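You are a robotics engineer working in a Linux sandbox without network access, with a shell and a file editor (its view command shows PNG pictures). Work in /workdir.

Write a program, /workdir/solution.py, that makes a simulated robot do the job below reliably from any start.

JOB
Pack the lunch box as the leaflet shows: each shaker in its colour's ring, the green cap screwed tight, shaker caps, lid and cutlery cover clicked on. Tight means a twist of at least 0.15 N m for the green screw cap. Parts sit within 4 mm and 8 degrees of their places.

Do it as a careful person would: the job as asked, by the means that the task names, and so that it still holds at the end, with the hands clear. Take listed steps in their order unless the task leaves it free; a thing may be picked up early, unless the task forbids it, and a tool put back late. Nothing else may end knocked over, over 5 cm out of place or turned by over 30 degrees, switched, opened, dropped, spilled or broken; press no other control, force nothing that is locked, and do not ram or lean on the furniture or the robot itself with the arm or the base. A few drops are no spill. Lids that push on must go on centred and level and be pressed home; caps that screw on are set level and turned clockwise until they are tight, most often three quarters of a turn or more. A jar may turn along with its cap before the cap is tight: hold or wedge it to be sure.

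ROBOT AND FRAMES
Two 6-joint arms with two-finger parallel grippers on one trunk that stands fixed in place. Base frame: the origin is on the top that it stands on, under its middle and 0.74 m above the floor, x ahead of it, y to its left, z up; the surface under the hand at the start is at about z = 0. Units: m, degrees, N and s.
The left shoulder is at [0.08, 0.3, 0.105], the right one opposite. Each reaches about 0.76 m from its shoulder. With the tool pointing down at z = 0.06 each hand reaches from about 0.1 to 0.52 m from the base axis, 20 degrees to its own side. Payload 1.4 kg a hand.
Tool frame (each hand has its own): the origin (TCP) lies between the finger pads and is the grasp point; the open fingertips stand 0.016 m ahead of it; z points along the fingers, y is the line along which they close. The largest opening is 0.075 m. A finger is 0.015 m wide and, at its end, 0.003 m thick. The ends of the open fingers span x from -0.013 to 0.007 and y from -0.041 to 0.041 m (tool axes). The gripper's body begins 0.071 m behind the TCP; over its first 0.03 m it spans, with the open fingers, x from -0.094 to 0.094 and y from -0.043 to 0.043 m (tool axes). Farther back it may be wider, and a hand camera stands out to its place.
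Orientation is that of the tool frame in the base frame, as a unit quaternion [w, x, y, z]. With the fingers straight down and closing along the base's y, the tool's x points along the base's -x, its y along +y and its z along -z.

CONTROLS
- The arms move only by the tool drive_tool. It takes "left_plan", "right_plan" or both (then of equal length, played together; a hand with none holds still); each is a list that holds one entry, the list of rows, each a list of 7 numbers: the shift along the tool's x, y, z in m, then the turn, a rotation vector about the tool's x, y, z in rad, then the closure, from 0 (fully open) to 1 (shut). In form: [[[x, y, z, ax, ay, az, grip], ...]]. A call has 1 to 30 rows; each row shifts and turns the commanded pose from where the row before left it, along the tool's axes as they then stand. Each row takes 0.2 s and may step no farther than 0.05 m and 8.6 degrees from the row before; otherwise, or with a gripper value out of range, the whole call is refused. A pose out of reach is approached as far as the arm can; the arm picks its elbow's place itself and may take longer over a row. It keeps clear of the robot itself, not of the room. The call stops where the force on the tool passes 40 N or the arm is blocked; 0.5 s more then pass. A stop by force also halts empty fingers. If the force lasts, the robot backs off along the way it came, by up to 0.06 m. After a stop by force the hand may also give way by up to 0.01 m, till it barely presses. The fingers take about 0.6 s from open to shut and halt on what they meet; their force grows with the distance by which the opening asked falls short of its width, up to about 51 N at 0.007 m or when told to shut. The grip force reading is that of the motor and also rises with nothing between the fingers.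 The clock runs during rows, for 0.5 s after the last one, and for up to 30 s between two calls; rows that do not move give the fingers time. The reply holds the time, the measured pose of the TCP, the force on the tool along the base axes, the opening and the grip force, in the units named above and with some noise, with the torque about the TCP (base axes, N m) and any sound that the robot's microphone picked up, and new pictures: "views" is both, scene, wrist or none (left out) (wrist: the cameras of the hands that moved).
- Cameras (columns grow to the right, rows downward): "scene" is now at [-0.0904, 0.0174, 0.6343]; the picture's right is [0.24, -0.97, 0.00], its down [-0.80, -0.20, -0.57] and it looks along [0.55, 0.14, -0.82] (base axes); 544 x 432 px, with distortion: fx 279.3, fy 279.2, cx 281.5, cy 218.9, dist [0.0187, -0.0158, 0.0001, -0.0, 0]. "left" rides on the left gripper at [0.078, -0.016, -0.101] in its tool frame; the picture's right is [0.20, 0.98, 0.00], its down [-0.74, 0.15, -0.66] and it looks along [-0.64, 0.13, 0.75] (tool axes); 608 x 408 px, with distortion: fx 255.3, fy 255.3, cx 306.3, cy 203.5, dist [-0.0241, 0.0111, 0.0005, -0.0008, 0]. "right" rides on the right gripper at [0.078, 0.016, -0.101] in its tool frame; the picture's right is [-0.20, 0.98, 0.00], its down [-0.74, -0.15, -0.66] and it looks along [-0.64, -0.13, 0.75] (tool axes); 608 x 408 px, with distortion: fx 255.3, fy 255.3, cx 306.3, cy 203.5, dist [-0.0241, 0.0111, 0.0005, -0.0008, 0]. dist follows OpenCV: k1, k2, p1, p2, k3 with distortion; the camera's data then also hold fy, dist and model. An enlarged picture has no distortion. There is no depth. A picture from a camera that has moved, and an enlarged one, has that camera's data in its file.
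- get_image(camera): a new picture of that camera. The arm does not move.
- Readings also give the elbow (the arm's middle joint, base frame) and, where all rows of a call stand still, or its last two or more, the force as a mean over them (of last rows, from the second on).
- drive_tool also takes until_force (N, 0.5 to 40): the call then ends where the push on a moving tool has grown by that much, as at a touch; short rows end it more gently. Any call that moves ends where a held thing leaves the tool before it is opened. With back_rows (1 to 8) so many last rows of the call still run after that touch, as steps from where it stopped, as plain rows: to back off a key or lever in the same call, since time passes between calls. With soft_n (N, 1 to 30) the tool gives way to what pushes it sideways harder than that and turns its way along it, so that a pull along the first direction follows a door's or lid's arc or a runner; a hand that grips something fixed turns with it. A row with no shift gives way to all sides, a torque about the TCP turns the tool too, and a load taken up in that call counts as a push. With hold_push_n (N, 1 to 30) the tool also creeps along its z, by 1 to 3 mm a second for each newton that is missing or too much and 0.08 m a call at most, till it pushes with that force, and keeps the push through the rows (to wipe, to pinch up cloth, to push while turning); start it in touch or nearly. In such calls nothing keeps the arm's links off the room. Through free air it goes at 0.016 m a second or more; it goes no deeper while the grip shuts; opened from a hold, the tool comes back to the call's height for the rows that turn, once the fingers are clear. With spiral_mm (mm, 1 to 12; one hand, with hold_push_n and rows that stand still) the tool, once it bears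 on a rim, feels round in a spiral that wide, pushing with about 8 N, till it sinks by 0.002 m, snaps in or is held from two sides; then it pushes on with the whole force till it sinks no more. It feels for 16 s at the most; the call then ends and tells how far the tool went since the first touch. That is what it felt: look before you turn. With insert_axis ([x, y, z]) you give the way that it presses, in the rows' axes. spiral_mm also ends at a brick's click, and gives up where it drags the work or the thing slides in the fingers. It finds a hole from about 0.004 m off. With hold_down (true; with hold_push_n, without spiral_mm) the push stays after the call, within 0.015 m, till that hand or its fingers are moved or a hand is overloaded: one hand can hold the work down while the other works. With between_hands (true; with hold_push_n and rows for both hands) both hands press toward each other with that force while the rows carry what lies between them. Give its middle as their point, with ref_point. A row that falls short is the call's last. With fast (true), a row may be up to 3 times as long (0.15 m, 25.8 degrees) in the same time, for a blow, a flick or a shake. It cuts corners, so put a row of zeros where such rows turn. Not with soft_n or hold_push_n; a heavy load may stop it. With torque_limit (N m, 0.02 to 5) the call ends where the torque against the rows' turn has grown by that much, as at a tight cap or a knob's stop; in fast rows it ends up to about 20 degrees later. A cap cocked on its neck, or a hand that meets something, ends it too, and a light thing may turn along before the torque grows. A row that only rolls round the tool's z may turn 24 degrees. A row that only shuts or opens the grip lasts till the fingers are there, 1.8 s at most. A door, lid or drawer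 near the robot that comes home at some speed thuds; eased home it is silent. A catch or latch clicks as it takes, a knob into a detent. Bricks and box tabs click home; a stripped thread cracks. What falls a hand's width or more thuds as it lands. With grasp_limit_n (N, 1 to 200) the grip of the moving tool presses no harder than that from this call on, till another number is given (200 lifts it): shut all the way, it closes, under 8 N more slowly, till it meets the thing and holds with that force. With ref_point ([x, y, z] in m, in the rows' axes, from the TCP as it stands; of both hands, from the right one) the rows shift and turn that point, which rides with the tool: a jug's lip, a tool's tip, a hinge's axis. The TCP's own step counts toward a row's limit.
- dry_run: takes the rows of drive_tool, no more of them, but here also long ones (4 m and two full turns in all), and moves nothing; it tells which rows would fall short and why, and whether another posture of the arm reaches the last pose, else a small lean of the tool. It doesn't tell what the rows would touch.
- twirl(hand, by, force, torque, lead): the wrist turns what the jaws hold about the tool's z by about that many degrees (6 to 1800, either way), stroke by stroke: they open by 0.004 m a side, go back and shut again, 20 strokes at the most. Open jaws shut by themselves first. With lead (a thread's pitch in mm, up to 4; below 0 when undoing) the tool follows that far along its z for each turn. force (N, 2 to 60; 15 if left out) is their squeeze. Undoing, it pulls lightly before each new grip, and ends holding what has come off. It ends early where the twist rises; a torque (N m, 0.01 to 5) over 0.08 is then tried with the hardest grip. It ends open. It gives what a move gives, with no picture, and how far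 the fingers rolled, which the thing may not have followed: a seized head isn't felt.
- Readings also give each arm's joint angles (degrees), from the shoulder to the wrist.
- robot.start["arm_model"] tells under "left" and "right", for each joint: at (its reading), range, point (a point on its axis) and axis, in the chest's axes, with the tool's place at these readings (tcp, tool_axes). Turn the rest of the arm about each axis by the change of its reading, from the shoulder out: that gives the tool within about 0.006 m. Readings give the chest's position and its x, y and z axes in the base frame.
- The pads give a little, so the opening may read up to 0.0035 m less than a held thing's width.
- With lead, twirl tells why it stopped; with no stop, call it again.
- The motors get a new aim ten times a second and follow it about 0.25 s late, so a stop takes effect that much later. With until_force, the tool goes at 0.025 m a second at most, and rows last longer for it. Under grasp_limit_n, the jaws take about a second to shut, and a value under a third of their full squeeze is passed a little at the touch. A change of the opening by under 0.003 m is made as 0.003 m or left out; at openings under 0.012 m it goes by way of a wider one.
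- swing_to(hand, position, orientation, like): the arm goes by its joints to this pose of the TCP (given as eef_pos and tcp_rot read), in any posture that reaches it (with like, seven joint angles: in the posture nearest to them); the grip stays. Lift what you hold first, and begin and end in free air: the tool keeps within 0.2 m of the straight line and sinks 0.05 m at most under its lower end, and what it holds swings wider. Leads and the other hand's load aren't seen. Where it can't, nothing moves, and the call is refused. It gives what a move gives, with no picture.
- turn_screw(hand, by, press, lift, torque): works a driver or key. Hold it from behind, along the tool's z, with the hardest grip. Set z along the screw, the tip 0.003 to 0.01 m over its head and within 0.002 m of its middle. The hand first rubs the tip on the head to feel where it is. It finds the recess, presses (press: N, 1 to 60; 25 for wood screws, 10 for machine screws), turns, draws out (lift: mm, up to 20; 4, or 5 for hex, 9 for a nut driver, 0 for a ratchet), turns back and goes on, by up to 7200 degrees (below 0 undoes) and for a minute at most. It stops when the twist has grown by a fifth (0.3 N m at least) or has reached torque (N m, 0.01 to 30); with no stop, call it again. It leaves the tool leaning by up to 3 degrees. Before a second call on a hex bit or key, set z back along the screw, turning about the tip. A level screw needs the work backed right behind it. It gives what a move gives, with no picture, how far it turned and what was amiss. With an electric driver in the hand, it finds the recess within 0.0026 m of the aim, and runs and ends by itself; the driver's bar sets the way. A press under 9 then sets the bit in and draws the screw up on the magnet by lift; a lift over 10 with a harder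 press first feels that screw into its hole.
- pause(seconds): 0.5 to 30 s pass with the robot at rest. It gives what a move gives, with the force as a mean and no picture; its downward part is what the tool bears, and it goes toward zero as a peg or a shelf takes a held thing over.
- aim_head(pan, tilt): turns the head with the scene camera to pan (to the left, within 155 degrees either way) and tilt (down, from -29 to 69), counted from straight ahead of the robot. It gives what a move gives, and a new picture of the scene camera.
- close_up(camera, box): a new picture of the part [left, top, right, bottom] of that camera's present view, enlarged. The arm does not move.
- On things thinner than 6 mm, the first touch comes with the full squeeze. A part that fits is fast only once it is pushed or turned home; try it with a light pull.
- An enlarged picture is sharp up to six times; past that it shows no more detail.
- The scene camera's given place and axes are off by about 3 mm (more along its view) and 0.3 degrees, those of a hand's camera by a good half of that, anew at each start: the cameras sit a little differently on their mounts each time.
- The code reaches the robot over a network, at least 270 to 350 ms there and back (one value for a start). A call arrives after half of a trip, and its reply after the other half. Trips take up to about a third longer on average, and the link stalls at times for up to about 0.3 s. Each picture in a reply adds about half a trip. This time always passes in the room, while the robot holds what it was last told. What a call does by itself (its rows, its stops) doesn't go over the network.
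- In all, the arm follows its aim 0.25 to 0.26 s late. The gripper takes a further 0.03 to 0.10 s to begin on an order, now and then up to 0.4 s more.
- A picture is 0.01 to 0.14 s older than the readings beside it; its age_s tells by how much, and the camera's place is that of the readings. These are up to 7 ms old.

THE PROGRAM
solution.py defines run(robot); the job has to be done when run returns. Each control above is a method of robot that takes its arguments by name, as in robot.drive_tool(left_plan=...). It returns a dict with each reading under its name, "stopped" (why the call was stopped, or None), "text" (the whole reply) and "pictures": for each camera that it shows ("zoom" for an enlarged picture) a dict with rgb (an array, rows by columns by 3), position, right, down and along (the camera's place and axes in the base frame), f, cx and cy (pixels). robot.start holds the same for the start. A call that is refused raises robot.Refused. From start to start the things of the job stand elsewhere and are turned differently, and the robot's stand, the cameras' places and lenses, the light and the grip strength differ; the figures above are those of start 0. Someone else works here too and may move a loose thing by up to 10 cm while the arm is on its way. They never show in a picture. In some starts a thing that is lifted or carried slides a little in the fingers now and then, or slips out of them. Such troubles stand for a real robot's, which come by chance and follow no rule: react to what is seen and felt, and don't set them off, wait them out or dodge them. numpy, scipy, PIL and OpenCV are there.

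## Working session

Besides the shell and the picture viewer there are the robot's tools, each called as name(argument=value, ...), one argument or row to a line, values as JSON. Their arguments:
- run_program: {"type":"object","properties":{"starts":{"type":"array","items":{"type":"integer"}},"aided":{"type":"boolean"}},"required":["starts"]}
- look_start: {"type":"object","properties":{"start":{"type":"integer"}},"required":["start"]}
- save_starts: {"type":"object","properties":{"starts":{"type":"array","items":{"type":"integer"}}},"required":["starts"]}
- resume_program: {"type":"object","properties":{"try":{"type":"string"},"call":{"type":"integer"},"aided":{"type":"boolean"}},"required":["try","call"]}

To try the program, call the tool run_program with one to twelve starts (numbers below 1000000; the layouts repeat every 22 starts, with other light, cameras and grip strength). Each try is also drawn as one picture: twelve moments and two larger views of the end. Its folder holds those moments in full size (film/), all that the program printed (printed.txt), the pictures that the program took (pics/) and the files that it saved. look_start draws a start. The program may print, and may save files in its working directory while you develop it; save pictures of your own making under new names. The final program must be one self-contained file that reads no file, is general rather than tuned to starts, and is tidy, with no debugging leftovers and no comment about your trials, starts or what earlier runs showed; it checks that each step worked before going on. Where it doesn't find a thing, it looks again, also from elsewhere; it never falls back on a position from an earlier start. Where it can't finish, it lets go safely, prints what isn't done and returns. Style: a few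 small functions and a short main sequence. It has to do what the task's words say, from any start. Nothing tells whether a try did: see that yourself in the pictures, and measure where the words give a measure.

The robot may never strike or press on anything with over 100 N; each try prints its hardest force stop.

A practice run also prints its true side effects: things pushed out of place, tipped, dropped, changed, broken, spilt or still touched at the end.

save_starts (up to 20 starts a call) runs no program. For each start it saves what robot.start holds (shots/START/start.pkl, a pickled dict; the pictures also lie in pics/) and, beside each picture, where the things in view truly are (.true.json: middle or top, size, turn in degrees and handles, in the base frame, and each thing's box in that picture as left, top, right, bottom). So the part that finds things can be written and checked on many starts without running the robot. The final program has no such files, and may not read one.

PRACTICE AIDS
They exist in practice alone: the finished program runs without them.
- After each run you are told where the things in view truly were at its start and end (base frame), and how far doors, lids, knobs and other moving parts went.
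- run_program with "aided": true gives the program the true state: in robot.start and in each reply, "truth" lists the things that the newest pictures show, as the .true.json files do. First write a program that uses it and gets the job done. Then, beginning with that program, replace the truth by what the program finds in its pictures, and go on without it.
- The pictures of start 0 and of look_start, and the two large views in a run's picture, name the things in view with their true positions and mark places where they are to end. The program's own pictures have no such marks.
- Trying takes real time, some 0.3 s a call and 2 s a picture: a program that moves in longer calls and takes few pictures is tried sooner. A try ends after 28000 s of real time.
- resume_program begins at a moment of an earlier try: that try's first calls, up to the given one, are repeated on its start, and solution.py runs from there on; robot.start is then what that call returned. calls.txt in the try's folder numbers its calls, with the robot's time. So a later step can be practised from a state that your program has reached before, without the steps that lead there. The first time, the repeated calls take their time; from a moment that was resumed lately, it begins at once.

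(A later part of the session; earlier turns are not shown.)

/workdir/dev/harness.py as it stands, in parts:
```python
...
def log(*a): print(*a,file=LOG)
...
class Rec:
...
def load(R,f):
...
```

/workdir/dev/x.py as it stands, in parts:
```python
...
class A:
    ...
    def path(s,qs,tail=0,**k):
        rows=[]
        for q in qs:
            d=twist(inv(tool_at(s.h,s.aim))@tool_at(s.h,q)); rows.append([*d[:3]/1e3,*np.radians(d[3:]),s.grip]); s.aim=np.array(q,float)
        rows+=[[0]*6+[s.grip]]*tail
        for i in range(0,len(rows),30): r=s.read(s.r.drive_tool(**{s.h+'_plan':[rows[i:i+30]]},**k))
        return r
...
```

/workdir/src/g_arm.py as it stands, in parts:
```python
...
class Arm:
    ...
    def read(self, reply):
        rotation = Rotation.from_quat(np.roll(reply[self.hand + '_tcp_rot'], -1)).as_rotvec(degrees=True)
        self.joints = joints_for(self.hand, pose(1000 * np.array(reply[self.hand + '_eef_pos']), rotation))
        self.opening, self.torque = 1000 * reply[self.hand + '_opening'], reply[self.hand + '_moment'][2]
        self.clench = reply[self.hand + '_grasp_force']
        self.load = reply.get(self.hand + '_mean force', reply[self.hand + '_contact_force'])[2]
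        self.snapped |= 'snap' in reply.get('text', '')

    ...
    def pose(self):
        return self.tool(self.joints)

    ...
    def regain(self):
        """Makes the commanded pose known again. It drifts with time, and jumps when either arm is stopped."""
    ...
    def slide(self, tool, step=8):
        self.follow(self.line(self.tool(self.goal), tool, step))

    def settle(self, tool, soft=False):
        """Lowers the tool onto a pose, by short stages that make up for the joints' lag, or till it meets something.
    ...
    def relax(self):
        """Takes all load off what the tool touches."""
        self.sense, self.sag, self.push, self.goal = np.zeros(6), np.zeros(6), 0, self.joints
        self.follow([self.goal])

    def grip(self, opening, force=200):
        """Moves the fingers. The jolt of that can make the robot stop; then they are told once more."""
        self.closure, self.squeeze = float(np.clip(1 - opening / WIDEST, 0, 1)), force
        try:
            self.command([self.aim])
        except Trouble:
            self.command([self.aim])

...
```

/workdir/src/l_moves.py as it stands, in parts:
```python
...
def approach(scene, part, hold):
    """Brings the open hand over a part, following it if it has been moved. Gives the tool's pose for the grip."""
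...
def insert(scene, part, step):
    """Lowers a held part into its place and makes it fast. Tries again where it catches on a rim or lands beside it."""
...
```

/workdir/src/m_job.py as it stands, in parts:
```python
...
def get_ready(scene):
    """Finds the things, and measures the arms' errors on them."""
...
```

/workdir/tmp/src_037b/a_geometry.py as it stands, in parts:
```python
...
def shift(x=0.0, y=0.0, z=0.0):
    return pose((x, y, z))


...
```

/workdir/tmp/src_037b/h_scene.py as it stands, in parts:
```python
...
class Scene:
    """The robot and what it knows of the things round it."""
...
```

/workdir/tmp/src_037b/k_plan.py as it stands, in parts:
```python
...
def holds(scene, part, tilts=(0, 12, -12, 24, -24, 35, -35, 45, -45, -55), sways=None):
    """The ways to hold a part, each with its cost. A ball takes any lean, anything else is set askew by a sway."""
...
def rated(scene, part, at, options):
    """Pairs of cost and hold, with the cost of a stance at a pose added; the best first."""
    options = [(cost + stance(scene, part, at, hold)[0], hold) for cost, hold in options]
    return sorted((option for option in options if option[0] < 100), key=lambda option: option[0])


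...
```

```bash
cd /workdir; cat > tmp/gc.py <<'E'
import sys,pickle
L=pickle.load(open('/workdir/runs/'+sys.argv[1]+'/log.pkl','rb')); a,b=map(int,sys.argv[2:4])
for n,name,k,r in L:
    for h in('left','right'):
        if a<=n<=b and h+'_plan' in k:
            print(n,h,len(k[h+'_plan'][0]),'lim',k.get('grasp_limit_n'),'cmd %.1f'%(75*(1-k[h+'_plan'][0][-1][6])),'op %.1f'%(1000*r[h+'_opening']),r[h+'_grasp_force'],[round(1000*x) for x in r[h+'_eef_pos']],r[h+'_contact_force'],r['time'],(r['stopped'] or '')[:60])
E
python3 tmp/gc.py 024_start33 248 253; echo; python3 tmp/gc.py 025_start79 511 518; echo; python3 tmp/gc.py 035_start146 172 180; grep -B12 -A3 "^#176" runs/035_start146/log.txt | cut -c1-150 | grep -v blur
```

```text
249 right 4 lim 3 cmd 41.0 op 41.3 0.0 [617, -271, 37] [5.5, 0.4, 0.7] 605.5 
250 right 4 lim 3 cmd 41.0 op 41.3 0.1 [615, -270, 30] [5.6, 0.5, 0.6] 607.1 
251 right 2 lim 3 cmd 21.8 op 22.1 0.0 [616, -271, 30] [0.9, 0.0, -0.6] 610.1 stopped in row 2 (right hand): the held thing left the tool;
253 right 17 lim 3 cmd 54.0 op 54.1 0.0 [611, -269, 61] [-1.6, 0.0, -1.2] 618.8 

512 left 8 lim 3 cmd 41.0 op 41.3 0.1 [317, 189, 56] [0.2, 0.8, 1.5] 1222.3 
514 left 6 lim 3 cmd 41.0 op 41.3 0.1 [315, 190, 29] [-0.5, 1.0, 1.0] 1224.9 
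515 left 6 lim 3 cmd 41.0 op 41.3 0.1 [315, 189, 24] [-0.2, -0.5, 1.7] 1226.9 
516 left 3 lim 3 cmd 22.2 op 22.4 0.1 [315, 190, 24] [-0.1, -0.3, 1.6] 1229.3 stopped in row 3 (left hand): the held thing left the tool; 
518 left 17 lim 3 cmd 54.0 op 54.5 0.0 [314, 189, 59] [-0.7, 0.9, 0.6] 1236.8 

172 left 4 lim 50 cmd 60.0 op 60.4 0.1 [420, 20, 51] [2.6, -0.9, 1.0] 420.5 
173 left 4 lim 50 cmd 60.0 op 60.4 0.0 [419, 20, 48] [1.4, -0.7, 0.9] 422.1 
174 left 4 lim 50 cmd 60.0 op 60.4 0.1 [419, 20, 36] [0.4, -0.6, 0.9] 423.7 
175 left 4 lim 50 cmd 60.0 op 60.4 0.0 [418, 21, 35] [-0.2, -0.1, 1.3] 425.3 
176 left 3 lim 3 cmd 42.3 op 38.8 37.2 [419, 21, 35] [-0.6, 0.3, 3.4] 427.7 stopped in row 3 (left hand): the held thing left the tool; 
178 left 3 lim 3 cmd 42.3 op 42.4 2.2 [419, 21, 35] [-0.6, 0.2, 1.8] 430.1 
179 left 7 lim 3 cmd 42.3 op 42.4 2.1 [420, 21, 36] [-0.5, 0.0, -0.1] 430.9 stopped in row 1 (left hand): the held thing left the tool; 
  side view 0.69 [ -9. -49.  15.  17. -20.  79.]
  locate box 0.76 813 [-0.4 -0.2 -0.4  0.  -0.  -0. ]
  verify short divider 0.9 215 [ 0.6  0.1 -0.3  0.1  0.8  0. ] [-0.6 -0.1]
  TRUE [-0.  0.  4. 90.] tilt 0 top 40
== checkpoint short divider call 164 t 403.7 cpu 27
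--- frittata 1 # 164
plan frittata 1 5.5 ('left', 12.0) None 1.4 4.4
  locate frittata 1 0.92 130 [-1.  -0.2  6.9  6.2  1.4  2.1]
  locate frittata 1 0.99 400 [-1.8  0.6  1.2  1.1  3.3  0.9]
    settle 0 0.8 [ 1.5 -0.1  2.9]
#176 STOP stopped in row 3 (left hand): the held thing left the tool; the commanded pose is now the measured one
  clasp 0.7 42.4 2.2
  grasp frittata 1 [ 1.  -0.1  3.2 -0.6  0.4 -0.1] opening 42.4 43 2.2
#179 STOP stopped in row 1 (left hand): the held thing left the tool; the commanded pose is now the measured one
```

```bash
cd /workdir; cat dev/wrapper.py; python3 - <<'E'
import pickle,numpy as np,collections
R=pickle.load(open('/workdir/tmp/gr.pkl','rb'))
for run in('039_start184','039_start185','039_start186'):
  for hh in('left','right'):
    print(run,hh,' '.join('%s%.1f>%.1f%s'%('c' if c<o0 else 'o',c,o,'L' if lim<8 else '') for r,n,h,lim,c0,o0,c,o,f,f0,rows,st in R if r==run and h==hh and f<.7 and 12<c<73 and not st)[:700])
E
```

```text
import sys; sys.path.insert(0,'/workdir/dev')
from harness import *
@main
def run(R):
    scene=R.scene=Scene(R)
    get_ready(scene); save(scene,'calibrated')
    R.aim_head(pan=heading(scene['box'].pose[:,3]-HEAD)*.6,tilt=55)
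    log('survey',survey_errors(R,scene))
    work(scene); finish(scene)
039_start184 left c33.0>33.5 c20.0>20.5 o33.0>33.1 c20.0>20.2 c63.0>62.6 o51.0>51.1 o54.0>54.0 c41.0>41.0 o29.0>28.4L
039_start184 right c60.0>60.1 o48.0>47.9L c60.0>60.8L o48.0>48.2L c70.0>68.8L o58.0>58.7 c54.0>53.6 c41.0>40.7 o29.0>29.5L o54.0>54.4L c41.0>41.4L c23.3>23.8L o29.0>28.4L c23.0>21.6L o29.0>28.4L c22.7>22.7L o29.0>28.4L c22.4>22.3L o29.0>29.5L o33.0>32.4 o54.0>53.6 c41.0>41.4 c23.3>23.4L o29.0>29.5L c23.0>22.3L o29.0>28.4L c22.7>22.3L o29.0>29.5L c22.4>23.4L o29.0>29.2L o33.0>33.1 o54.0>54.4 c41.0>41.4 c23.3>23.4L o29.0>29.2L c23.0>23.4L o29.0>29.2L c22.7>23.4L o29.0>29.2L c22.4>22.3L o29.0>29.2L o33.0>33.1 o54.0>54.4 c41.0>41.4 c23.3>22.3L o29.0>29.2L c23.0>23.4L o29.0>29.2L c22.7>23.4L o29.0>29.5L c22.4>23.4L o29.0>29.5L o33.0>33.5 o54.0>54.4 c41.0>41.4 c23.3>22.3L o29.0>29.5L c23.0>23.4L o29.0>29.5L c22.7>22
039_start185 left c33.0>32.6 c20.0>19.6 o33.0>33.2 c20.0>20.2 c60.0>59.5 o48.0>48.2L c60.0>60.2L o48.0>48.0L c63.0>62.0L o51.0>51.0 o54.0>54.0 c41.0>41.9 o29.0>29.3L o54.0>54.3L c41.0>41.3L o29.0>28.9L o54.0>53.9L c41.0>40.9L o29.0>28.7L o50.0>49.7L c37.0>36.7L o25.0>25.5 o50.0>50.5 c37.0>38.5 o25.0>25.0 o50.0>50.0 c37.0>38.0 o25.0>25.0 o70.0>70.4 c57.0>58.4 o70.0>70.4 c57.0>56.7 o45.0>45.2 o53.8>54.2 c40.8>42.4 o28.8>29.2 o53.8>54.2 c40.8>41.2 o28.8>29.1 c60.0>59.5 o50.0>49.7 o50.0>49.5 o50.0>50.1 o50.0>49.9 o50.0>50.0 o50.0>50.0 o50.0>49.9 o50.0>50.0 o50.0>50.0 o50.0>50.0 o48.0>48.0 c72.5>75.0 o60.5>60.5 c40.0>39.5 c27.0>26.5 o15.0>14.1 o40.0>40.3 c27.0>28.3 o15.0>14.1 c67.0>67.3 o55.0>54.8
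039_start185 right c53.8>54.0 c40.8>41.0 o28.8>29.2
039_start186 left c33.0>33.3 c20.0>20.2 o33.0>33.1 c20.0>20.2 c60.0>60.2 o48.0>48.0L c63.0>63.0L o51.0>50.9 o54.0>53.8 c41.0>40.8 o29.0>28.6L o50.0>49.6L c37.0>36.6L o25.0>25.0 o70.0>69.6 c57.0>56.8 o45.0>45.1 c60.0>61.1 o50.0>49.8 o50.0>49.8 o50.0>50.6 o50.0>50.1 o50.0>49.9 o50.0>50.7 o50.0>50.6 o50.0>50.6 o50.0>50.7 o50.0>49.9 o48.0>48.2 c72.5>75.0 c72.5>74.7 c72.5>74.7 o60.5>60.5 c40.0>39.5 c27.0>27.5 o15.0>13.9 o40.0>40.2 c27.0>27.2 o15.0>13.9 c67.0>67.0 o55.0>55.0
039_start186 right c60.0>60.0 o48.0>48.0L o54.0>54.1L c41.0>41.0L o29.0>28.6L o54.0>53.8L c41.0>40.6L o29.0>29.4L o50.0>50.4L c37.0>37.4L o25.0>25.0 o53.8>54.1 c40.8>41.3 o28.8>29.1 o53.8>54.1 c40.8>41.1 o28.8>29.0
```

```bash
cd /workdir; cat > solution.py <<'E'
import sys; sys.path.insert(0,'/workdir/dev')
from harness import *
@main
def run(R):
    Rec.cap=3000
    scene=R.scene=Scene(R)
    get_ready(scene)
    def go(part):
        for cost,hold in rated(scene,part,part.steady,holds(scene,part))[:3]:
            try:
                tool=approach(scene,part,hold); hold.arm.settle(tool,True); hold.arm.relax(); return hold,tool
            except Trouble as t: log(t)
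    def G_(arm,op,lim,rows=1,tiny=0):
        r=R.drive_tool(**{arm.hand+'_plan':[[[0,0,tiny,0,0,0,1-op/75]]*rows]},grasp_limit_n=lim); arm.read(r)
        return '%.1f/%.1f%s'%(arm.opening,arm.clench,'!' if r['stopped'] else '')
    def burst(part):
        T=R.fresh.get('orange tomato',[])
        T=[t for t in T if norm(np.array(t['centre'][:2])*1000-part.pose[:2,3])<25]
        return bool(T) and T[0]['centre'][2]<0.0105
    def away(hold,tool):
        a=hold.arm; a.aim=None; a.closure=1-45/75; a.squeeze=200; a.regain(); a.grip(hold.width+17); a.slide(shift(z=50)@tool)
    for k,name in enumerate(('tomato 1','tomato 2','tomato 3','frittata 1')):
        part=scene[name]; found=go(part)
        if not found: continue
        hold,tool=found; arm=hold.arm; out=[]
        if k==0:
            for depth in (0.2,0.45,0.7,1.0,1.3,1.7,2.1,2.6,3.2):
                out=[]
                for i in range(8):
                    G_(arm,(41,29)[i%2],200); out.append(G_(arm,24-depth,200,3))
                    if burst(part): break
                log('EXP plain',depth,*out,'BURST' if burst(part) else '')
                if burst(part): break
        elif k==1:
            for start in (29,33,37,41,45):
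                out=[]
                for i in range(10):
                    G_(arm,start,3); a=G_(arm,23.3,3,1,1e-4*(-1)**i); out.append(a+'>'+G_(arm,23.3,3,1))
                    if burst(part): break
                log('EXP limited',start,*out,'BURST' if burst(part) else '')
                if burst(part): break
        elif k==2:
            for start in (27,29,41):
                out=[]
                for i in range(10):
                    G_(arm,start,200); a=G_(arm,23.5,200,1,1e-4*(-1)**i); out.append(a+'>'+G_(arm,23.5,200,1))
                    if burst(part): break
                log('EXP plain transient',start,*out,'BURST' if burst(part) else '')
                if burst(part): break
        else:
            for depth in (0,0.3,0.6):
                out=[]
                for i in range(8):
                    G_(arm,(60,48)[i%2],200); out.append(G_(arm,43-depth,200,3))
                log('EXP frittata plain',depth,*out)
        away(hold,tool)
E
```

```text
(no output)
```

run_program(
  starts=[184,185,187,191],
  aided=true,
)

```text
start 184: the program ran to its end; ended at 796 s after 442 calls; force stops 0; side effects: lb tomato0 broken; lb tomato1 broken; picture: runs/040_start184/film.png
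truly, at the start (base frame, m): lunch box middle [0.312, 0.055, 0.021], turned -90.0 degrees; long divider middle [0.486, 0.061, 0.024], turned -88.0 degrees; short divider middle [0.442, 0.06, 0.024], turned -88.0 degrees; ice pack middle [0.592, -0.343, 0.018], turned -111.0 degrees; frittata square middle [0.387, -0.344, 0.015], turned 108.0 degrees; frittata square middle [0.273, -0.116, 0.015], turned 112.0 degrees; orange tomato middle [0.484, -0.314, 0.012], turned -17.0 degrees; orange tomato middle [0.326, -0.242, 0.012], turned 84.0 degrees; orange tomato middle [0.224, -0.197, 0.012], turned 118.0 degrees; dressing pot middle [0.175, 0.123, 0.022], turned -97.0 degrees; salt shaker middle [0.186, -0.111, 0.022], turned 106.0 degrees; pepper shaker middle [0.249, -0.264, 0.022], turned -56.0 degrees; travel fork middle [0.43, 0.309, 0.016], turned -99.0 degrees; travel spoon middle [0.482, 0.301, 0.016], turned -99.0 degrees; green screw cap middle [0.255, -0.335, 0.008], turned 165.0 degrees; white shaker cap middle [0.175, -0.171, 0.006], turned 20.0 degrees
truly, at the end (base frame, m): lunch box middle [0.312, 0.055, 0.021], turned -90.0 degrees; long divider middle [0.486, 0.061, 0.024], turned -88.0 degrees; short divider middle [0.442, 0.06, 0.024], turned -88.0 degrees; ice pack middle [0.592, -0.343, 0.018], turned -111.0 degrees; frittata square middle [0.387, -0.344, 0.015], turned 108.0 degrees; frittata square middle [0.273, -0.116, 0.015], turned 112.0 degrees; orange tomato middle [0.483, -0.313, 0.011], turned -17.0 degrees; orange tomato middle [0.326, -0.242, 0.01], turned 84.0 degrees; orange tomato middle [0.224, -0.196, 0.012], turned 118.0 degrees; dressing pot middle [0.175, 0.123, 0.022], turned -97.0 degrees; salt shaker middle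 [0.186, -0.111, 0.022], turned 106.0 degrees; pepper shaker middle [0.249, -0.264, 0.022], turned -56.0 degrees; travel fork middle [0.43, 0.309, 0.016], turned -99.0 degrees; travel spoon middle [0.482, 0.301, 0.016], turned -99.0 degrees; green screw cap middle [0.255, -0.335, 0.008], turned 165.0 degrees; white shaker cap middle [0.175, -0.171, 0.006], turned 20.0 degrees
calls 442 t 795.5 cpu 26 MB 284

start 185: the program ran to its end; ended at 1049 s after 587 calls; force stops 0; side effects: lb tomato0 broken; lb tomato1 broken; picture: runs/040_start185/film.png
truly, at the start (base frame, m): lunch box middle [0.302, 0.268, 0.021], turned -90.0 degrees; long divider middle [0.459, 0.253, 0.024], turned -94.0 degrees; short divider middle [0.415, 0.256, 0.024], turned -94.0 degrees; ice pack middle [0.126, -0.133, 0.018], turned 95.0 degrees; frittata square middle [0.306, -0.04, 0.015], turned 69.0 degrees; frittata square middle [0.389, -0.046, 0.021], turned -124.0 degrees; orange tomato middle [0.475, 0.117, 0.012], turned 4.0 degrees; orange tomato middle [0.244, 0.095, 0.012], turned 142.0 degrees; orange tomato middle [0.278, -0.147, 0.012], turned -122.0 degrees; dressing pot middle [0.149, 0.156, 0.022], turned -137.0 degrees; salt shaker middle [0.092, 0.092, 0.022], turned -87.0 degrees; pepper shaker middle [0.619, 0.02, 0.022], turned -162.0 degrees; travel fork middle [0.401, 0.498, 0.016], turned -68.0 degrees; travel spoon middle [0.45, 0.517, 0.016], turned -68.0 degrees; green screw cap middle [0.326, 0.059, 0.008], turned 21.0 degrees; white shaker cap middle [0.1, -0.023, 0.006], turned -53.0 degrees
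truly, at the end (base frame, m): lunch box middle [0.302, 0.268, 0.021], turned -90.0 degrees; long divider middle [0.459, 0.253, 0.024], turned -94.0 degrees; short divider middle [0.415, 0.256, 0.024], turned -94.0 degrees; ice pack middle [0.126, -0.133, 0.018], turned 95.0 degrees; frittata square middle [0.306, -0.04, 0.015], turned 69.0 degrees; frittata square middle [0.389, -0.045, 0.021], turned -124.0 degrees; orange tomato middle [0.474, 0.116, 0.011], turned 4.0 degrees; orange tomato middle [0.243, 0.094, 0.011], turned 142.0 degrees; orange tomato middle [0.277, -0.147, 0.012], turned -122.0 degrees; dressing pot middle [0.149, 0.156, 0.022], turned -137.0 degrees; salt shaker middle [0.092, 0.092, 0.022], turned -87.0 degrees; pepper shaker middle [0.619, 0.02, 0.022], turned -162.0 degrees; travel fork middle [0.401, 0.498, 0.016], turned -68.0 degrees; travel spoon middle [0.45, 0.517, 0.016], turned -68.0 degrees; green screw cap middle [0.326, 0.059, 0.008], turned 21.0 degrees; white shaker cap middle [0.1, -0.023, 0.006], turned -53.0 degrees
calls 587 t 1048.8 cpu 26 MB 288

start 187: the program ran to its end; ended at 876 s after 513 calls; force stops 0; side effects: lb tomato0 broken; lb tomato1 broken; lb tomato2 broken; picture: runs/040_start187/film.png
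truly, at the start (base frame, m): lunch box middle [0.305, 0.039, 0.021], turned -93.0 degrees; long divider middle [0.492, 0.08, 0.024], turned -85.0 degrees; short divider middle [0.448, 0.076, 0.024], turned -85.0 degrees; ice pack middle [0.13, -0.087, 0.018], turned 91.0 degrees; frittata square middle [0.233, -0.154, 0.015], turned 39.0 degrees; frittata square middle [0.371, -0.177, 0.021], turned 88.0 degrees; orange tomato middle [0.616, -0.272, 0.012], turned 40.0 degrees; orange tomato middle [0.286, -0.221, 0.012], turned 77.0 degrees; orange tomato middle [0.418, -0.24, 0.018], turned 146.0 degrees; dressing pot middle [0.152, 0.072, 0.022], turned 98.0 degrees; salt shaker middle [0.315, -0.134, 0.022], turned 76.0 degrees; pepper shaker middle [0.55, -0.279, 0.022], turned -56.0 degrees; travel fork middle [0.429, 0.279, 0.016], turned -92.0 degrees; travel spoon middle [0.482, 0.278, 0.016], turned -92.0 degrees; green screw cap middle [0.202, -0.31, 0.008], turned 2.0 degrees; white shaker cap middle [0.269, -0.321, 0.006], turned 24.0 degrees
truly, at the end (base frame, m): lunch box middle [0.305, 0.039, 0.021], turned -93.0 degrees; long divider middle [0.492, 0.08, 0.024], turned -85.0 degrees; short divider middle [0.448, 0.076, 0.024], turned -85.0 degrees; ice pack middle [0.13, -0.087, 0.018], turned 91.0 degrees; frittata square middle [0.233, -0.154, 0.015], turned 39.0 degrees; frittata square middle [0.371, -0.176, 0.021], turned 88.0 degrees; orange tomato middle [0.618, -0.272, 0.01], turned 41.0 degrees; orange tomato middle [0.286, -0.221, 0.01], turned 77.0 degrees; orange tomato middle [0.417, -0.239, 0.017], turned 146.0 degrees; dressing pot middle [0.143, 0.019, 0.022], turned 93.0 degrees; salt shaker middle [0.315, -0.134, 0.022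], turned 76.0 degrees; pepper shaker middle [0.55, -0.279, 0.022], turned -56.0 degrees; travel fork middle [0.429, 0.279, 0.016], turned -92.0 degrees; travel spoon middle [0.482, 0.278, 0.016], turned -92.0 degrees; green screw cap middle [0.202, -0.31, 0.008], turned 2.0 degrees; white shaker cap middle [0.269, -0.321, 0.006], turned 24.0 degrees
calls 513 t 876.1 cpu 26 MB 271

start 191: the program ran to its end; ended at 779 s after 458 calls; force stops 0; side effects: lb tomato0 broken; lb tomato1 broken; picture: runs/040_start191/film.png
truly, at the start (base frame, m): lunch box middle [0.298, 0.319, 0.021], turned -82.0 degrees; long divider middle [0.491, 0.242, 0.024], turned -93.0 degrees; short divider middle [0.447, 0.245, 0.024], turned -93.0 degrees; ice pack middle [0.32, 0.004, 0.018], turned -75.0 degrees; frittata square middle [0.603, -0.12, 0.015], turned 100.0 degrees; frittata square middle [0.567, -0.044, 0.015], turned 22.0 degrees; orange tomato middle [0.353, -0.137, 0.012], turned 180.0 degrees; orange tomato middle [0.376, -0.091, 0.012], turned -96.0 degrees; orange tomato middle [0.312, -0.087, 0.012], turned 95.0 degrees; dressing pot middle [0.222, -0.022, 0.022], turned 72.0 degrees; salt shaker middle [0.213, 0.159, 0.022], turned 77.0 degrees; pepper shaker middle [0.297, 0.143, 0.022], turned -42.0 degrees; travel fork middle [0.368, 0.538, 0.016], turned -95.0 degrees; travel spoon middle [0.421, 0.534, 0.016], turned -95.0 degrees; green screw cap middle [0.139, 0.146, 0.008], turned 147.0 degrees; white shaker cap middle [0.188, -0.11, 0.006], turned 150.0 degrees
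truly, at the end (base frame, m): lunch box middle [0.298, 0.319, 0.021], turned -82.0 degrees; long divider middle [0.491, 0.242, 0.024], turned -93.0 degrees; short divider middle [0.447, 0.245, 0.024], turned -93.0 degrees; ice pack middle [0.32, 0.004, 0.018], turned -75.0 degrees; frittata square middle [0.603, -0.12, 0.015], turned 100.0 degrees; frittata square middle [0.566, -0.042, 0.015], turned 21.0 degrees; orange tomato middle [0.353, -0.137, 0.011], turned 180.0 degrees; orange tomato middle [0.376, -0.09, 0.011], turned -96.0 degrees; orange tomato middle [0.311, -0.087, 0.012], turned 95.0 degrees; dressing pot middle [0.222, -0.022, 0.022], turned 72.0 degrees; salt shaker middle [0.213, 0.159, 0.022], turned 77.0 degrees; pepper shaker middle [0.297, 0.143, 0.022], turned -42.0 degrees; travel fork middle [0.368, 0.538, 0.016], turned -95.0 degrees; travel spoon middle [0.421, 0.534, 0.016], turned -95.0 degrees; green screw cap middle [0.139, 0.146, 0.008], turned 147.0 degrees; white shaker cap middle [0.188, -0.11, 0.006], turned 150.0 degrees
calls 458 t 778.6 cpu 25 MB 284
```

```bash
cd /workdir; for s in 184 185 187 191; do echo == $s; grep EXP runs/040_start$s/log.txt | cut -c5-230; done
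```

```text
== 184
plain 0.2 24.1/0.8 24.1/0.1 24.1/0.5 23.8/0.0 BURST
limited 29 22.3/4.9>22.3/4.4 23.0/2.4>23.0/2.5 22.7/2.9>22.7/4.0 22.3/4.3>22.3/4.2 23.0/2.5>23.0/3.0 22.7/3.7>22.7/3.5 22.3/4.8>22.3/4.3 23.0/2.8>23.0/3.3 23.4/2.0>23.4/1.8 23.0/2.5>23.0/2.7 
limited 33 23.4/2.1>23.4/2.0 23.4/2.2>23.4/1.5 23.0/2.4>23.0/2.4 23.4/1.7>23.4/1.6 23.8/1.6>23.8/0.8 22.0/6.3>22.0/5.8 23.4/2.0>23.4/1.5 22.3/5.2>22.3/5.0 23.8/1.4>23.8/1.2 23.0/2.4>23.0/2.3 
limited 37 22.3/5.9>22.3/5.7 22.3/6.3>22.3/5.4 22.3/5.1>22.3/5.3 23.0/2.5>23.0/2.9 22.7/3.2>22.7/3.7 22.0/6.5>22.0/6.6 22.3/6.0>22.3/5.4 22.3/5.0>22.3/5.3 22.3/4.9>22.3/5.7 22.3/4.9>22.3/5.3 
limited 41 23.0/3.5>23.0/3.1 23.0/2.2>23.0/1.9 22.7/3.1>22.7/2.7 23.0/1.8>23.0/2.5 22.7/3.3>22.7/3.5 22.7/4.1>22.7/4.6 23.0/2.9>23.0/3.0 22.7/4.1>22.7/3.5 22.3/4.1>22.3/3.9 23.0/2.6>23.0/2.9 
limited 45 23.4/2.2>23.4/1.5 23.8/1.6>23.8/2.2 23.0/2.2>23.0/2.3 23.4/1.5>23.4/1.7 23.8/1.3>23.8/1.5 22.0/6.1>22.0/6.2 22.3/5.7>22.3/6.2 22.3/5.3>22.3/5.1 23.4/1.6>23.4/1.4 22.3/6.4>22.0/5.9 
plain transient 27 23.4/1.9>23.4/0.9 23.8/1.5>23.8/0.9 23.8/1.4>23.8/0.8 22.3/6.6>22.3/6.5 23.4/1.0>23.4/1.4 23.8/1.0>23.8/0.9 23.0/0.1>23.0/0.0 23.0/0.0>23.0/0.1 23.0/0.0>23.0/0.1 23.0/0.1>23.0/0.2 
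plain transient 29 23.0/0.1>23.0/0.1 23.0/0.0>23.0/0.2 23.0/0.0>23.0/0.0 23.0/0.0>23.0/0.0 23.0/0.1>23.0/0.1 23.0/0.2>23.0/0.1 23.0/0.1>23.0/0.0 23.0/0.1>23.0/0.0 23.0/0.1>23.0/0.1 23.0/0.0>23.0/0.0 
plain transient 41 23.0/0.2>23.0/0.0 23.0/0.1>23.0/0.0 23.0/0.0>23.0/0.0 23.0/0.1>23.0/0.1 23.0/0.1>23.0/0.1 23.0/0.0>23.0/0.0 23.0/0.0>23.0/0.1 23.0/0.0>23.0/0.0 23.0/0.0>23.0/0.1 23.0/0.0>23.0/0.0 
frittata plain 0 43.2/0.8 43.2/0.3 43.2/0.1 43.2/0.0 43.2/0.0 43.2/0.1 43.2/0.0 43.2/0.0
frittata plain 0.3 42.5/2.4 42.8/1.6 42.8/1.1 43.2/0.7 43.2/0.3 41.8/7.4 42.8/1.7 42.8/0.9
frittata plain 0.6 42.5/2.5! 42.8/1.4 41.4/8.4 42.8/0.0 42.8/0.1 42.8/0.0 42.8/0.1 42.8/0.1
== 185
plain 0.2 24.1/1.0 24.2/0.0 24.2/0.2 22.4/6.7 23.6/1.7 23.8/1.4 24.0/0.9 24.1/1.1 
plain 0.45 23.4/1.6 23.7/1.7 23.8/1.0 24.0/1.1 22.3/6.9 23.6/1.8 23.8/1.1 23.9/0.8 
plain 0.7 23.3/2.3 23.6/1.4 22.3/7.9 23.5/1.7 23.4/0.0 23.4/0.0 23.4/0.1 23.4/0.0 
plain 1.0 23.4/0.1 23.4/0.0 23.4/0.1 23.4/0.1 23.4/0.0 23.4/0.0 23.4/0.1 23.4/0.0 
plain 1.3 22.4/0.1 22.4/0.1 22.4/0.0 22.4/0.1 22.4/0.0 22.4/0.0 22.4/0.0 22.4/0.0 
plain 1.7 22.4/0.1 22.4/0.0 22.4/0.1 22.4/0.1 22.4/0.0 22.4/0.0 22.4/0.2 22.4/0.1 
plain 2.1 21.4/0.0 21.4/0.0 21.4/0.0 21.4/0.0 21.4/0.0 21.4/0.0 21.4/0.0 21.4/0.0 
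plain 2.6 21.4/0.0 21.4/0.1 21.4/0.1 21.4/0.1 21.4/0.0 21.4/0.1 21.4/0.0 21.4/0.1 
plain 3.2 20.6/0.6 20.7/0.8 20.8/0.3 20.9/0.7 20.9/0.3 21.0/0.4 21.0/0.0 21.1/0.2 
limited 29 22.3/6.8>22.3/6.7 22.9/3.4>22.9/3.1 23.3/2.0>23.3/2.2 22.9/3.0>22.9/3.5 22.7/4.3>22.7/4.6 22.5/4.7>22.5/4.8 22.5/5.1>22.5/5.4 23.0/3.3>23.0/3.2 22.7/3.8>22.7/4.2 23.3/2.1>23.3/2.1 
limited 33 22.4/6.0>22.4/5.9 23.7/1.8>23.7/1.7 22.2/7.8>22.2/7.9 22.4/6.6>22.4/6.7 23.6/1.8>23.6/1.6 23.1/3.0>23.1/3.1 22.4/7.0>22.3/7.2 22.5/6.1>22.5/4.9 23.7/1.5>23.7/1.6 23.2/2.4>23.2/2.6 
limited 37 22.4/6.5>22.4/6.6 22.4/6.1>22.4/5.9 22.4/5.7>22.4/5.7 22.4/6.0>22.4/5.9 23.0/3.5>23.0/3.6 22.3/6.7>22.3/7.1 22.4/6.3>22.4/5.9 22.4/6.1>22.4/5.7 22.4/6.1>22.4/6.1 22.4/5.5>22.4/6.2 
limited 41 23.0/3.2>23.0/3.2 23.4/1.9>23.4/2.3 22.9/3.6>22.9/3.5 22.7/4.1>22.7/4.1 23.2/2.6>23.2/2.8 22.8/4.3>22.8/3.8 22.6/4.4>22.6/4.2 22.5/5.3>22.5/5.1 22.5/5.7>22.5/5.2 23.0/3.6>23.0/3.4 
limited 45 23.4/1.9>23.4/2.0 23.6/1.5>23.6/1.5 23.1/2.9>23.1/2.8 23.5/2.1!>23.5/2.6 23.7/1.4>23.7/1.6 22.3/7.8>22.3/8.1 23.5/1.4>23.5/2.2 23.8/0.4>23.8/1.3 23.2/2.6>23.2/2.5 22.4/6.3>22.4/6.1 
plain transient 27 23.4/2.5>23.4/2.2 23.7/1.5>23.7/1.0 23.8/1.0>23.8/0.8 22.3/7.5>22.3/6.9 23.6/1.9>23.6/1.2 23.8/1.2>23.8/1.4 23.1/0.1>23.1/0.1 23.1/0.1>23.1/0.1 23.1/0.1>23.1/0.1 23.1/0.0>23.1/0.1 
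plain transient 29 23.1/0.1>23.1/0.1 23.1/0.0>23.1/0.0 23.1/0.0>23.1/0.1 23.1/0.0>23.1/0.1 23.1/0.1>23.1/0.0 23.1/0.0>23.1/0.0 23.1/0.0>23.1/0.0 23.1/0.1>23.1/0.0 23.1/0.2>23.1/0.1 23.1/0.1>23.1/0.0 
plain transient 41 23.1/0.1>23.1/0.0 23.1/0.2>23.1/0.1 23.1/0.1>23.1/0.1 23.1/0.0>23.1/0.1 23.1/0.0>23.1/0.0 23.1/0.1>23.1/0.0 23.1/0.1>23.1/0.0 23.1/0.1>23.1/0.1 23.1/0.0>23.1/0.1 23.1/0.1>23.1/0.1 
frittata plain 0 43.4/0.1 43.4/0.1 43.4/0.0 43.4/0.0 43.4/0.0 43.4/0.0 43.4/0.0 43.4/0.0
frittata plain 0.3 42.7/2.4 42.9/1.1 43.0/0.5 43.1/0.1 43.1/0.7 42.5/0.0 42.5/0.0 42.5/0.0
frittata plain 0.6 42.5/0.1 42.5/0.1 42.5/0.0 42.5/0.1 42.5/0.0 42.5/0.1 42.5/0.1 42.5/0.0
== 187
plain 0.2 24.1/0.7 24.2/0.3 24.0/0.2 24.0/0.0 24.0/0.1 24.0/0.0 24.0/0.1 24.0/0.1 
plain 0.45 24.0/0.1 24.0/0.1 24.0/0.1 24.0/0.0 24.0/0.0 24.0/0.1 24.0/0.1 24.0/0.0 
plain 0.7 23.0/0.0 23.0/0.0 23.0/0.0 23.0/0.1 23.0/0.1 23.0/0.0 23.0/0.1 23.0/0.1 
plain 1.0 23.0/0.1 23.0/0.1 23.0/0.1 23.0/0.0 23.0/0.1 23.0/0.0 23.0/0.0 23.0/0.0 
plain 1.3 23.0/0.0 23.0/0.0 23.0/0.1 23.0/0.0 23.0/0.1 23.0/0.1 23.0/0.0 23.0/0.1 
plain 1.7 22.0/0.0 22.0/0.0 22.0/0.1 22.0/0.2 22.0/0.0 22.0/0.0 22.0/0.0 22.0/0.0 
plain 2.1 22.0/0.2 22.0/0.0 22.0/0.1 22.0/0.0 22.0/0.0 22.0/0.0 22.0/0.1 22.0/0.0 
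plain 2.6 21.2/1.5 21.4/0.2 21.5/0.7 21.5/0.5 21.6/0.3 21.6/0.0 21.7/0.1 21.7/0.7 
plain 3.2 21.0/1.4 20.9/0.2 BURST
limited 29 22.3/6.7>22.3/6.6 23.6/1.4>23.6/1.4 22.5/5.0>22.5/5.0 23.7/1.2>23.7/0.8 22.5/5.2>22.5/4.6 23.0/2.6>23.0/2.9 22.7/4.6>22.7/4.0 22.5/4.8>22.5/4.9 23.0/2.8>23.0/3.0 22.7/3.8>22.7/3.9 
limited 33 23.2/2.1>23.2/3.0 22.4/5.8>22.3/6.4 23.6/1.3>23.6/1.8 23.1/2.8>23.1/2.5 22.3/6.4>22.3/6.5 23.6/1.3>23.6/2.0 22.5/8.7>23.7/0.0 23.7/0.1>23.7/0.0 23.8/0.0>23.8/0.1 23.8/0.1>23.8/0.1 
limited 37 23.8/0.1>23.8/0.1 21.8/0.1>21.8/0.1 21.8/0.1>21.8/0.0 21.8/0.1>21.8/0.0 21.8/0.0>21.8/0.1 23.8/0.1>23.8/0.1 23.8/0.1>23.8/0.0 23.8/0.1>23.8/0.0 21.8/0.0>21.8/0.0 23.8/0.3>23.8/0.0 
limited 41 22.9/0.0>22.9/0.0 21.9/0.0>21.9/0.0 22.9/0.0>22.9/0.0 21.9/0.0>21.9/0.1 23.0/0.0>23.0/0.1 22.0/0.0>22.0/0.1 23.0/0.0>23.0/0.1 23.1/0.1>23.1/0.1 22.1/0.0>22.1/0.1 22.1/0.1>22.1/0.0 
limited 45 24.1/0.0>24.1/0.1 24.1/0.0>24.1/0.0 24.3/0.0>24.3/0.0 24.3/0.0>24.3/0.1 23.3/0.1>23.3/0.1 21.4/0.0>21.4/0.0 21.4/0.0>21.4/0.0 23.4/0.0>23.4/0.0 21.4/0.0>21.4/0.0 21.4/0.1>21.4/0.0 
plain transient 27 23.6/1.9>23.6/1.5 23.8/1.0>23.8/1.0 22.3/6.4>22.3/6.7 23.5/0.8>23.5/2.0 23.7/0.9>23.7/1.4 22.2/6.3>22.3/6.7 23.5/1.8>23.5/1.9 23.7/1.0>23.7/1.6 22.3/6.7>22.3/6.5 23.5/1.6>23.5/1.0 
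plain transient 29 23.9/0.1>23.9/0.2 BURST
frittata plain 0 43.0/0.3 43.1/0.9 43.1/0.1 43.1/0.2 43.1/0.0 43.1/0.1 43.1/0.0 43.1/0.1
frittata plain 0.3 43.1/0.1 43.1/0.0 43.1/0.0 43.2/0.1 43.2/0.1 43.2/0.0 43.2/0.1 43.2/0.1
frittata plain 0.6 42.5/1.5 42.7/1.3 41.3/7.4 42.6/1.8 42.0/0.1 42.0/0.0 42.0/0.1 42.0/0.1
== 191
plain 0.2 24.1/0.5 24.1/0.6 24.1/0.6 22.4/5.8 23.8/1.4 23.8/1.0 23.8/1.0 24.1/1.0 
plain 0.45 22.4/5.9 23.8/2.3 23.8/1.3 23.8/1.4 23.8/0.0 BURST
limited 29 22.4/4.7>22.4/4.2 22.4/5.3>22.4/5.5 22.1/7.1>22.1/7.0 22.8/3.0>22.8/3.9 23.1/2.5>23.1/2.1 22.8/3.8>22.8/3.4 22.4/4.1>22.4/4.3 22.4/4.6>22.4/4.8 23.1/3.0>23.1/2.7 22.8/3.9>22.8/3.9 
limited 33 23.1/2.0>23.1/2.6 23.4/2.0!>23.4/1.4 23.8/1.3>23.8/1.4 22.1/6.1>22.1/6.3 23.4/1.5>23.4/1.8 23.1/2.8>23.1/3.0 23.4/1.5>23.4/2.2 22.4/5.4>22.4/5.8 23.8/1.2>23.8/1.6 23.1/2.8>23.1/3.1 
limited 37 22.8/3.8>22.8/4.4 22.4/4.5>22.4/4.4 22.4/4.2>22.4/5.0 22.4/5.0>22.4/5.6 22.4/5.1>22.4/5.4 22.4/5.7>22.4/6.1 22.8/2.8>22.8/3.1 22.8/4.1>22.8/4.3 22.4/4.7>22.4/5.1 22.1/7.6>22.1/7.3 
limited 41 23.4/1.0>23.4/1.9 22.1/6.9>22.1/7.2 23.4/1.9>23.4/2.1 23.8/1.1>23.8/0.8 23.1/2.7>23.1/2.8 23.4/1.7>23.4/1.3! 23.8/1.3>23.8/1.2 23.1/2.4>23.1/2.7 23.4/2.6>23.4/2.2! 23.8/1.2>23.8/1.0 
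limited 45 22.4/6.4>22.4/5.9 22.4/5.4>22.4/5.9 22.4/5.2>22.4/5.1 22.4/6.0>22.4/5.8 22.4/5.5>22.4/5.6 22.4/5.3>22.4/5.8 22.4/5.7>22.4/5.3 22.4/5.8>22.4/5.7 22.4/4.6>22.4/5.0 22.4/4.9>22.4/5.5 
plain transient 27 23.8/1.5>23.8/1.3 23.8/0.8>23.8/1.4 22.1/6.8>22.1/6.6 23.4/1.9>23.4/1.0 23.8/1.3>23.8/1.8 23.8/0.1>23.8/0.0 23.8/0.0>23.8/0.1 23.8/0.0>23.8/0.1 23.8/0.0>23.8/0.0 23.8/0.1>23.8/0.0 
plain transient 29 23.8/0.0>23.8/0.2 23.8/0.0>23.8/0.2 23.8/0.1>23.8/0.0 23.8/0.1>23.8/0.0 23.8/0.1>23.8/0.1 23.8/0.1>23.8/0.1 23.8/0.1>23.8/0.0 23.8/0.0>23.8/0.1 23.8/0.1>23.8/0.0 23.8/0.0>23.8/0.0 
plain transient 41 23.8/0.1>23.8/0.0 23.8/0.0>23.8/0.0 23.8/0.1>23.8/0.1 23.8/0.1>23.8/0.0 23.8/0.1>23.8/0.1 23.8/0.1>23.8/0.0 23.8/0.0>23.8/0.0 23.8/0.1>23.8/0.1 23.8/0.1>23.8/0.0 23.8/0.1>23.8/0.0 
frittata plain 0 42.9/0.7 42.9/1.1 43.2/0.7 43.2/0.3 43.2/0.5 43.2/0.0 43.2/0.1 43.2/0.1
frittata plain 0.3 42.6/1.7 42.6/1.2 42.9/0.9 42.9/0.5 43.2/1.0 43.2/0.3 43.2/0.2 43.2/0.0
frittata plain 0.6 42.6/1.7 42.6/1.1 41.3/7.8 42.6/1.4 42.2/0.0 42.2/0.0 42.2/0.0 42.2/0.0
```

```bash
cd /workdir; python3 - <<'E'
s=open('solution.py').read()
a=s.index("        if k==0:"); b=s.index("        away(hold,tool)")
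s=s[:a]+'''        w=hold.width
        for i in range(18 if k<3 else 10):
            for lim,depth in ((3,0.0),(3,0.35),(1,0.35),(1,0.7),(2,0.35)):
                st=w+(5,7,9,11,13,15,17)[(i+k)%7]
                G_(arm,st,3); log('EXP',name[:3],lim,depth,st-w,G_(arm,w-depth,lim,3))
        log('EXPEND',name,burst(part))
'''+s[b:]
open('solution.py','w').write(s)
E
```

```text
(no output)
```

run_program(
  starts=[184,185,187,191],
  aided=true,
)

```text
start 184: the program ran to its end; ended at 1392 s after 782 calls; force stops 0; side effects: lb tomato0 broken; picture: runs/041_start184/film.png
truly, at the start (base frame, m): lunch box middle [0.312, 0.055, 0.021], turned -90.0 degrees; long divider middle [0.486, 0.061, 0.024], turned -88.0 degrees; short divider middle [0.442, 0.06, 0.024], turned -88.0 degrees; ice pack middle [0.592, -0.343, 0.018], turned -111.0 degrees; frittata square middle [0.387, -0.344, 0.015], turned 108.0 degrees; frittata square middle [0.273, -0.116, 0.015], turned 112.0 degrees; orange tomato middle [0.484, -0.314, 0.012], turned -17.0 degrees; orange tomato middle [0.326, -0.242, 0.012], turned 84.0 degrees; orange tomato middle [0.224, -0.197, 0.012], turned 118.0 degrees; dressing pot middle [0.175, 0.123, 0.022], turned -97.0 degrees; salt shaker middle [0.186, -0.111, 0.022], turned 106.0 degrees; pepper shaker middle [0.249, -0.264, 0.022], turned -56.0 degrees; travel fork middle [0.43, 0.309, 0.016], turned -99.0 degrees; travel spoon middle [0.482, 0.301, 0.016], turned -99.0 degrees; green screw cap middle [0.255, -0.335, 0.008], turned 165.0 degrees; white shaker cap middle [0.175, -0.171, 0.006], turned 20.0 degrees
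truly, at the end (base frame, m): lunch box middle [0.312, 0.055, 0.021], turned -90.0 degrees; long divider middle [0.486, 0.061, 0.024], turned -88.0 degrees; short divider middle [0.442, 0.06, 0.024], turned -88.0 degrees; ice pack middle [0.592, -0.343, 0.018], turned -111.0 degrees; frittata square middle [0.387, -0.344, 0.015], turned 108.0 degrees; frittata square middle [0.273, -0.116, 0.015], turned 112.0 degrees; orange tomato middle [0.483, -0.314, 0.01], turned -17.0 degrees; orange tomato middle [0.326, -0.242, 0.012], turned 84.0 degrees; orange tomato middle [0.224, -0.196, 0.012], turned 118.0 degrees; dressing pot middle [0.175, 0.123, 0.022], turned -97.0 degrees; salt shaker middle [0.186, -0.111, 0.022], turned 106.0 degrees; pepper shaker middle [0.249, -0.264, 0.022], turned -56.0 degrees; travel fork middle [0.43, 0.309, 0.016], turned -99.0 degrees; travel spoon middle [0.482, 0.301, 0.016], turned -99.0 degrees; green screw cap middle [0.255, -0.335, 0.008], turned 165.0 degrees; white shaker cap middle [0.175, -0.171, 0.006], turned 20.0 degrees
calls 782 t 1392.0 cpu 26 MB 292

start 185: the program ran to its end; ended at 1418 s after 793 calls; force stops 0; side effects: lb tomato0 broken; lb tomato2 broken; picture: runs/041_start185/film.png
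truly, at the start (base frame, m): lunch box middle [0.302, 0.268, 0.021], turned -90.0 degrees; long divider middle [0.459, 0.253, 0.024], turned -94.0 degrees; short divider middle [0.415, 0.256, 0.024], turned -94.0 degrees; ice pack middle [0.126, -0.133, 0.018], turned 95.0 degrees; frittata square middle [0.306, -0.04, 0.015], turned 69.0 degrees; frittata square middle [0.389, -0.046, 0.021], turned -124.0 degrees; orange tomato middle [0.475, 0.117, 0.012], turned 4.0 degrees; orange tomato middle [0.244, 0.095, 0.012], turned 142.0 degrees; orange tomato middle [0.278, -0.147, 0.012], turned -122.0 degrees; dressing pot middle [0.149, 0.156, 0.022], turned -137.0 degrees; salt shaker middle [0.092, 0.092, 0.022], turned -87.0 degrees; pepper shaker middle [0.619, 0.02, 0.022], turned -162.0 degrees; travel fork middle [0.401, 0.498, 0.016], turned -68.0 degrees; travel spoon middle [0.45, 0.517, 0.016], turned -68.0 degrees; green screw cap middle [0.326, 0.059, 0.008], turned 21.0 degrees; white shaker cap middle [0.1, -0.023, 0.006], turned -53.0 degrees
truly, at the end (base frame, m): lunch box middle [0.302, 0.268, 0.021], turned -90.0 degrees; long divider middle [0.459, 0.253, 0.024], turned -94.0 degrees; short divider middle [0.415, 0.256, 0.024], turned -94.0 degrees; ice pack middle [0.126, -0.133, 0.018], turned 95.0 degrees; frittata square middle [0.306, -0.04, 0.015], turned 69.0 degrees; frittata square middle [0.388, -0.045, 0.021], turned -124.0 degrees; orange tomato middle [0.474, 0.116, 0.011], turned 7.0 degrees; orange tomato middle [0.244, 0.095, 0.012], turned 142.0 degrees; orange tomato middle [0.278, -0.148, 0.011], turned -122.0 degrees; dressing pot middle [0.149, 0.156, 0.022], turned -137.0 degrees; salt shaker middle [0.092,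 0.092, 0.022], turned -87.0 degrees; travel fork middle [0.401, 0.498, 0.016], turned -68.0 degrees; travel spoon middle [0.45, 0.517, 0.016], turned -68.0 degrees; green screw cap middle [0.326, 0.059, 0.008], turned 21.0 degrees; white shaker cap middle [0.1, -0.023, 0.006], turned -53.0 degrees; black shaker cap middle [0.471, -0.109, 0.006], turned 9.0 degrees
calls 793 t 1417.5 cpu 27 MB 294

start 187: the program ran to its end; ended at 1377 s after 791 calls; force stops 0; side effects: lb tomato0 broken; lb tomato1 broken; lb tomato2 broken; picture: runs/041_start187/film.png
truly, at the start (base frame, m): lunch box middle [0.305, 0.039, 0.021], turned -93.0 degrees; long divider middle [0.492, 0.08, 0.024], turned -85.0 degrees; short divider middle [0.448, 0.076, 0.024], turned -85.0 degrees; ice pack middle [0.13, -0.087, 0.018], turned 91.0 degrees; frittata square middle [0.233, -0.154, 0.015], turned 39.0 degrees; frittata square middle [0.371, -0.177, 0.021], turned 88.0 degrees; orange tomato middle [0.616, -0.272, 0.012], turned 40.0 degrees; orange tomato middle [0.286, -0.221, 0.012], turned 77.0 degrees; orange tomato middle [0.418, -0.24, 0.018], turned 146.0 degrees; dressing pot middle [0.152, 0.072, 0.022], turned 98.0 degrees; salt shaker middle [0.315, -0.134, 0.022], turned 76.0 degrees; pepper shaker middle [0.55, -0.279, 0.022], turned -56.0 degrees; travel fork middle [0.429, 0.279, 0.016], turned -92.0 degrees; travel spoon middle [0.482, 0.278, 0.016], turned -92.0 degrees; green screw cap middle [0.202, -0.31, 0.008], turned 2.0 degrees; white shaker cap middle [0.269, -0.321, 0.006], turned 24.0 degrees
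truly, at the end (base frame, m): lunch box middle [0.305, 0.039, 0.021], turned -93.0 degrees; long divider middle [0.492, 0.08, 0.024], turned -85.0 degrees; short divider middle [0.448, 0.076, 0.024], turned -85.0 degrees; ice pack middle [0.13, -0.087, 0.018], turned 91.0 degrees; frittata square middle [0.233, -0.154, 0.015], turned 39.0 degrees; frittata square middle [0.371, -0.177, 0.021], turned 88.0 degrees; orange tomato middle [0.619, -0.272, 0.011], turned 41.0 degrees; orange tomato middle [0.286, -0.221, 0.011], turned 77.0 degrees; orange tomato middle [0.417, -0.239, 0.017], turned 146.0 degrees; dressing pot middle [0.152, 0.072, 0.022], turned 98.0 degrees; salt shaker middle [0.315, -0.134, 0.022], turned 76.0 degrees; pepper shaker middle [0.55, -0.279, 0.022], turned -56.0 degrees; travel fork middle [0.429, 0.279, 0.016], turned -92.0 degrees; travel spoon middle [0.482, 0.278, 0.016], turned -92.0 degrees; green screw cap middle [0.202, -0.31, 0.008], turned 2.0 degrees; white shaker cap middle [0.269, -0.321, 0.006], turned 24.0 degrees
calls 791 t 1376.4 cpu 26 MB 270

start 191: the program ran to its end; ended at 1337 s after 788 calls; force stops 0; side effects: lb tomato0 broken; picture: runs/041_start191/film.png
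truly, at the start (base frame, m): lunch box middle [0.298, 0.319, 0.021], turned -82.0 degrees; long divider middle [0.491, 0.242, 0.024], turned -93.0 degrees; short divider middle [0.447, 0.245, 0.024], turned -93.0 degrees; ice pack middle [0.32, 0.004, 0.018], turned -75.0 degrees; frittata square middle [0.603, -0.12, 0.015], turned 100.0 degrees; frittata square middle [0.567, -0.044, 0.015], turned 22.0 degrees; orange tomato middle [0.353, -0.137, 0.012], turned 180.0 degrees; orange tomato middle [0.376, -0.091, 0.012], turned -96.0 degrees; orange tomato middle [0.312, -0.087, 0.012], turned 95.0 degrees; dressing pot middle [0.222, -0.022, 0.022], turned 72.0 degrees; salt shaker middle [0.213, 0.159, 0.022], turned 77.0 degrees; pepper shaker middle [0.297, 0.143, 0.022], turned -42.0 degrees; travel fork middle [0.368, 0.538, 0.016], turned -95.0 degrees; travel spoon middle [0.421, 0.534, 0.016], turned -95.0 degrees; green screw cap middle [0.139, 0.146, 0.008], turned 147.0 degrees; white shaker cap middle [0.188, -0.11, 0.006], turned 150.0 degrees
truly, at the end (base frame, m): lunch box middle [0.298, 0.319, 0.021], turned -82.0 degrees; long divider middle [0.491, 0.242, 0.024], turned -93.0 degrees; short divider middle [0.447, 0.245, 0.024], turned -93.0 degrees; ice pack middle [0.32, 0.004, 0.018], turned -75.0 degrees; frittata square middle [0.603, -0.118, 0.015], turned 100.0 degrees; frittata square middle [0.567, -0.044, 0.015], turned 22.0 degrees; orange tomato middle [0.354, -0.136, 0.01], turned 180.0 degrees; orange tomato middle [0.376, -0.091, 0.012], turned -96.0 degrees; orange tomato middle [0.312, -0.087, 0.012], turned 95.0 degrees; dressing pot middle [0.222, -0.022, 0.022], turned 72.0 degrees; salt shaker middle [0.213,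 0.159, 0.022], turned 77.0 degrees; pepper shaker middle [0.297, 0.143, 0.022], turned -42.0 degrees; travel fork middle [0.368, 0.538, 0.016], turned -95.0 degrees; travel spoon middle [0.421, 0.534, 0.016], turned -95.0 degrees; green screw cap middle [0.139, 0.146, 0.008], turned 147.0 degrees; white shaker cap middle [0.188, -0.11, 0.006], turned 150.0 degrees
calls 788 t 1336.7 cpu 27 MB 292
```

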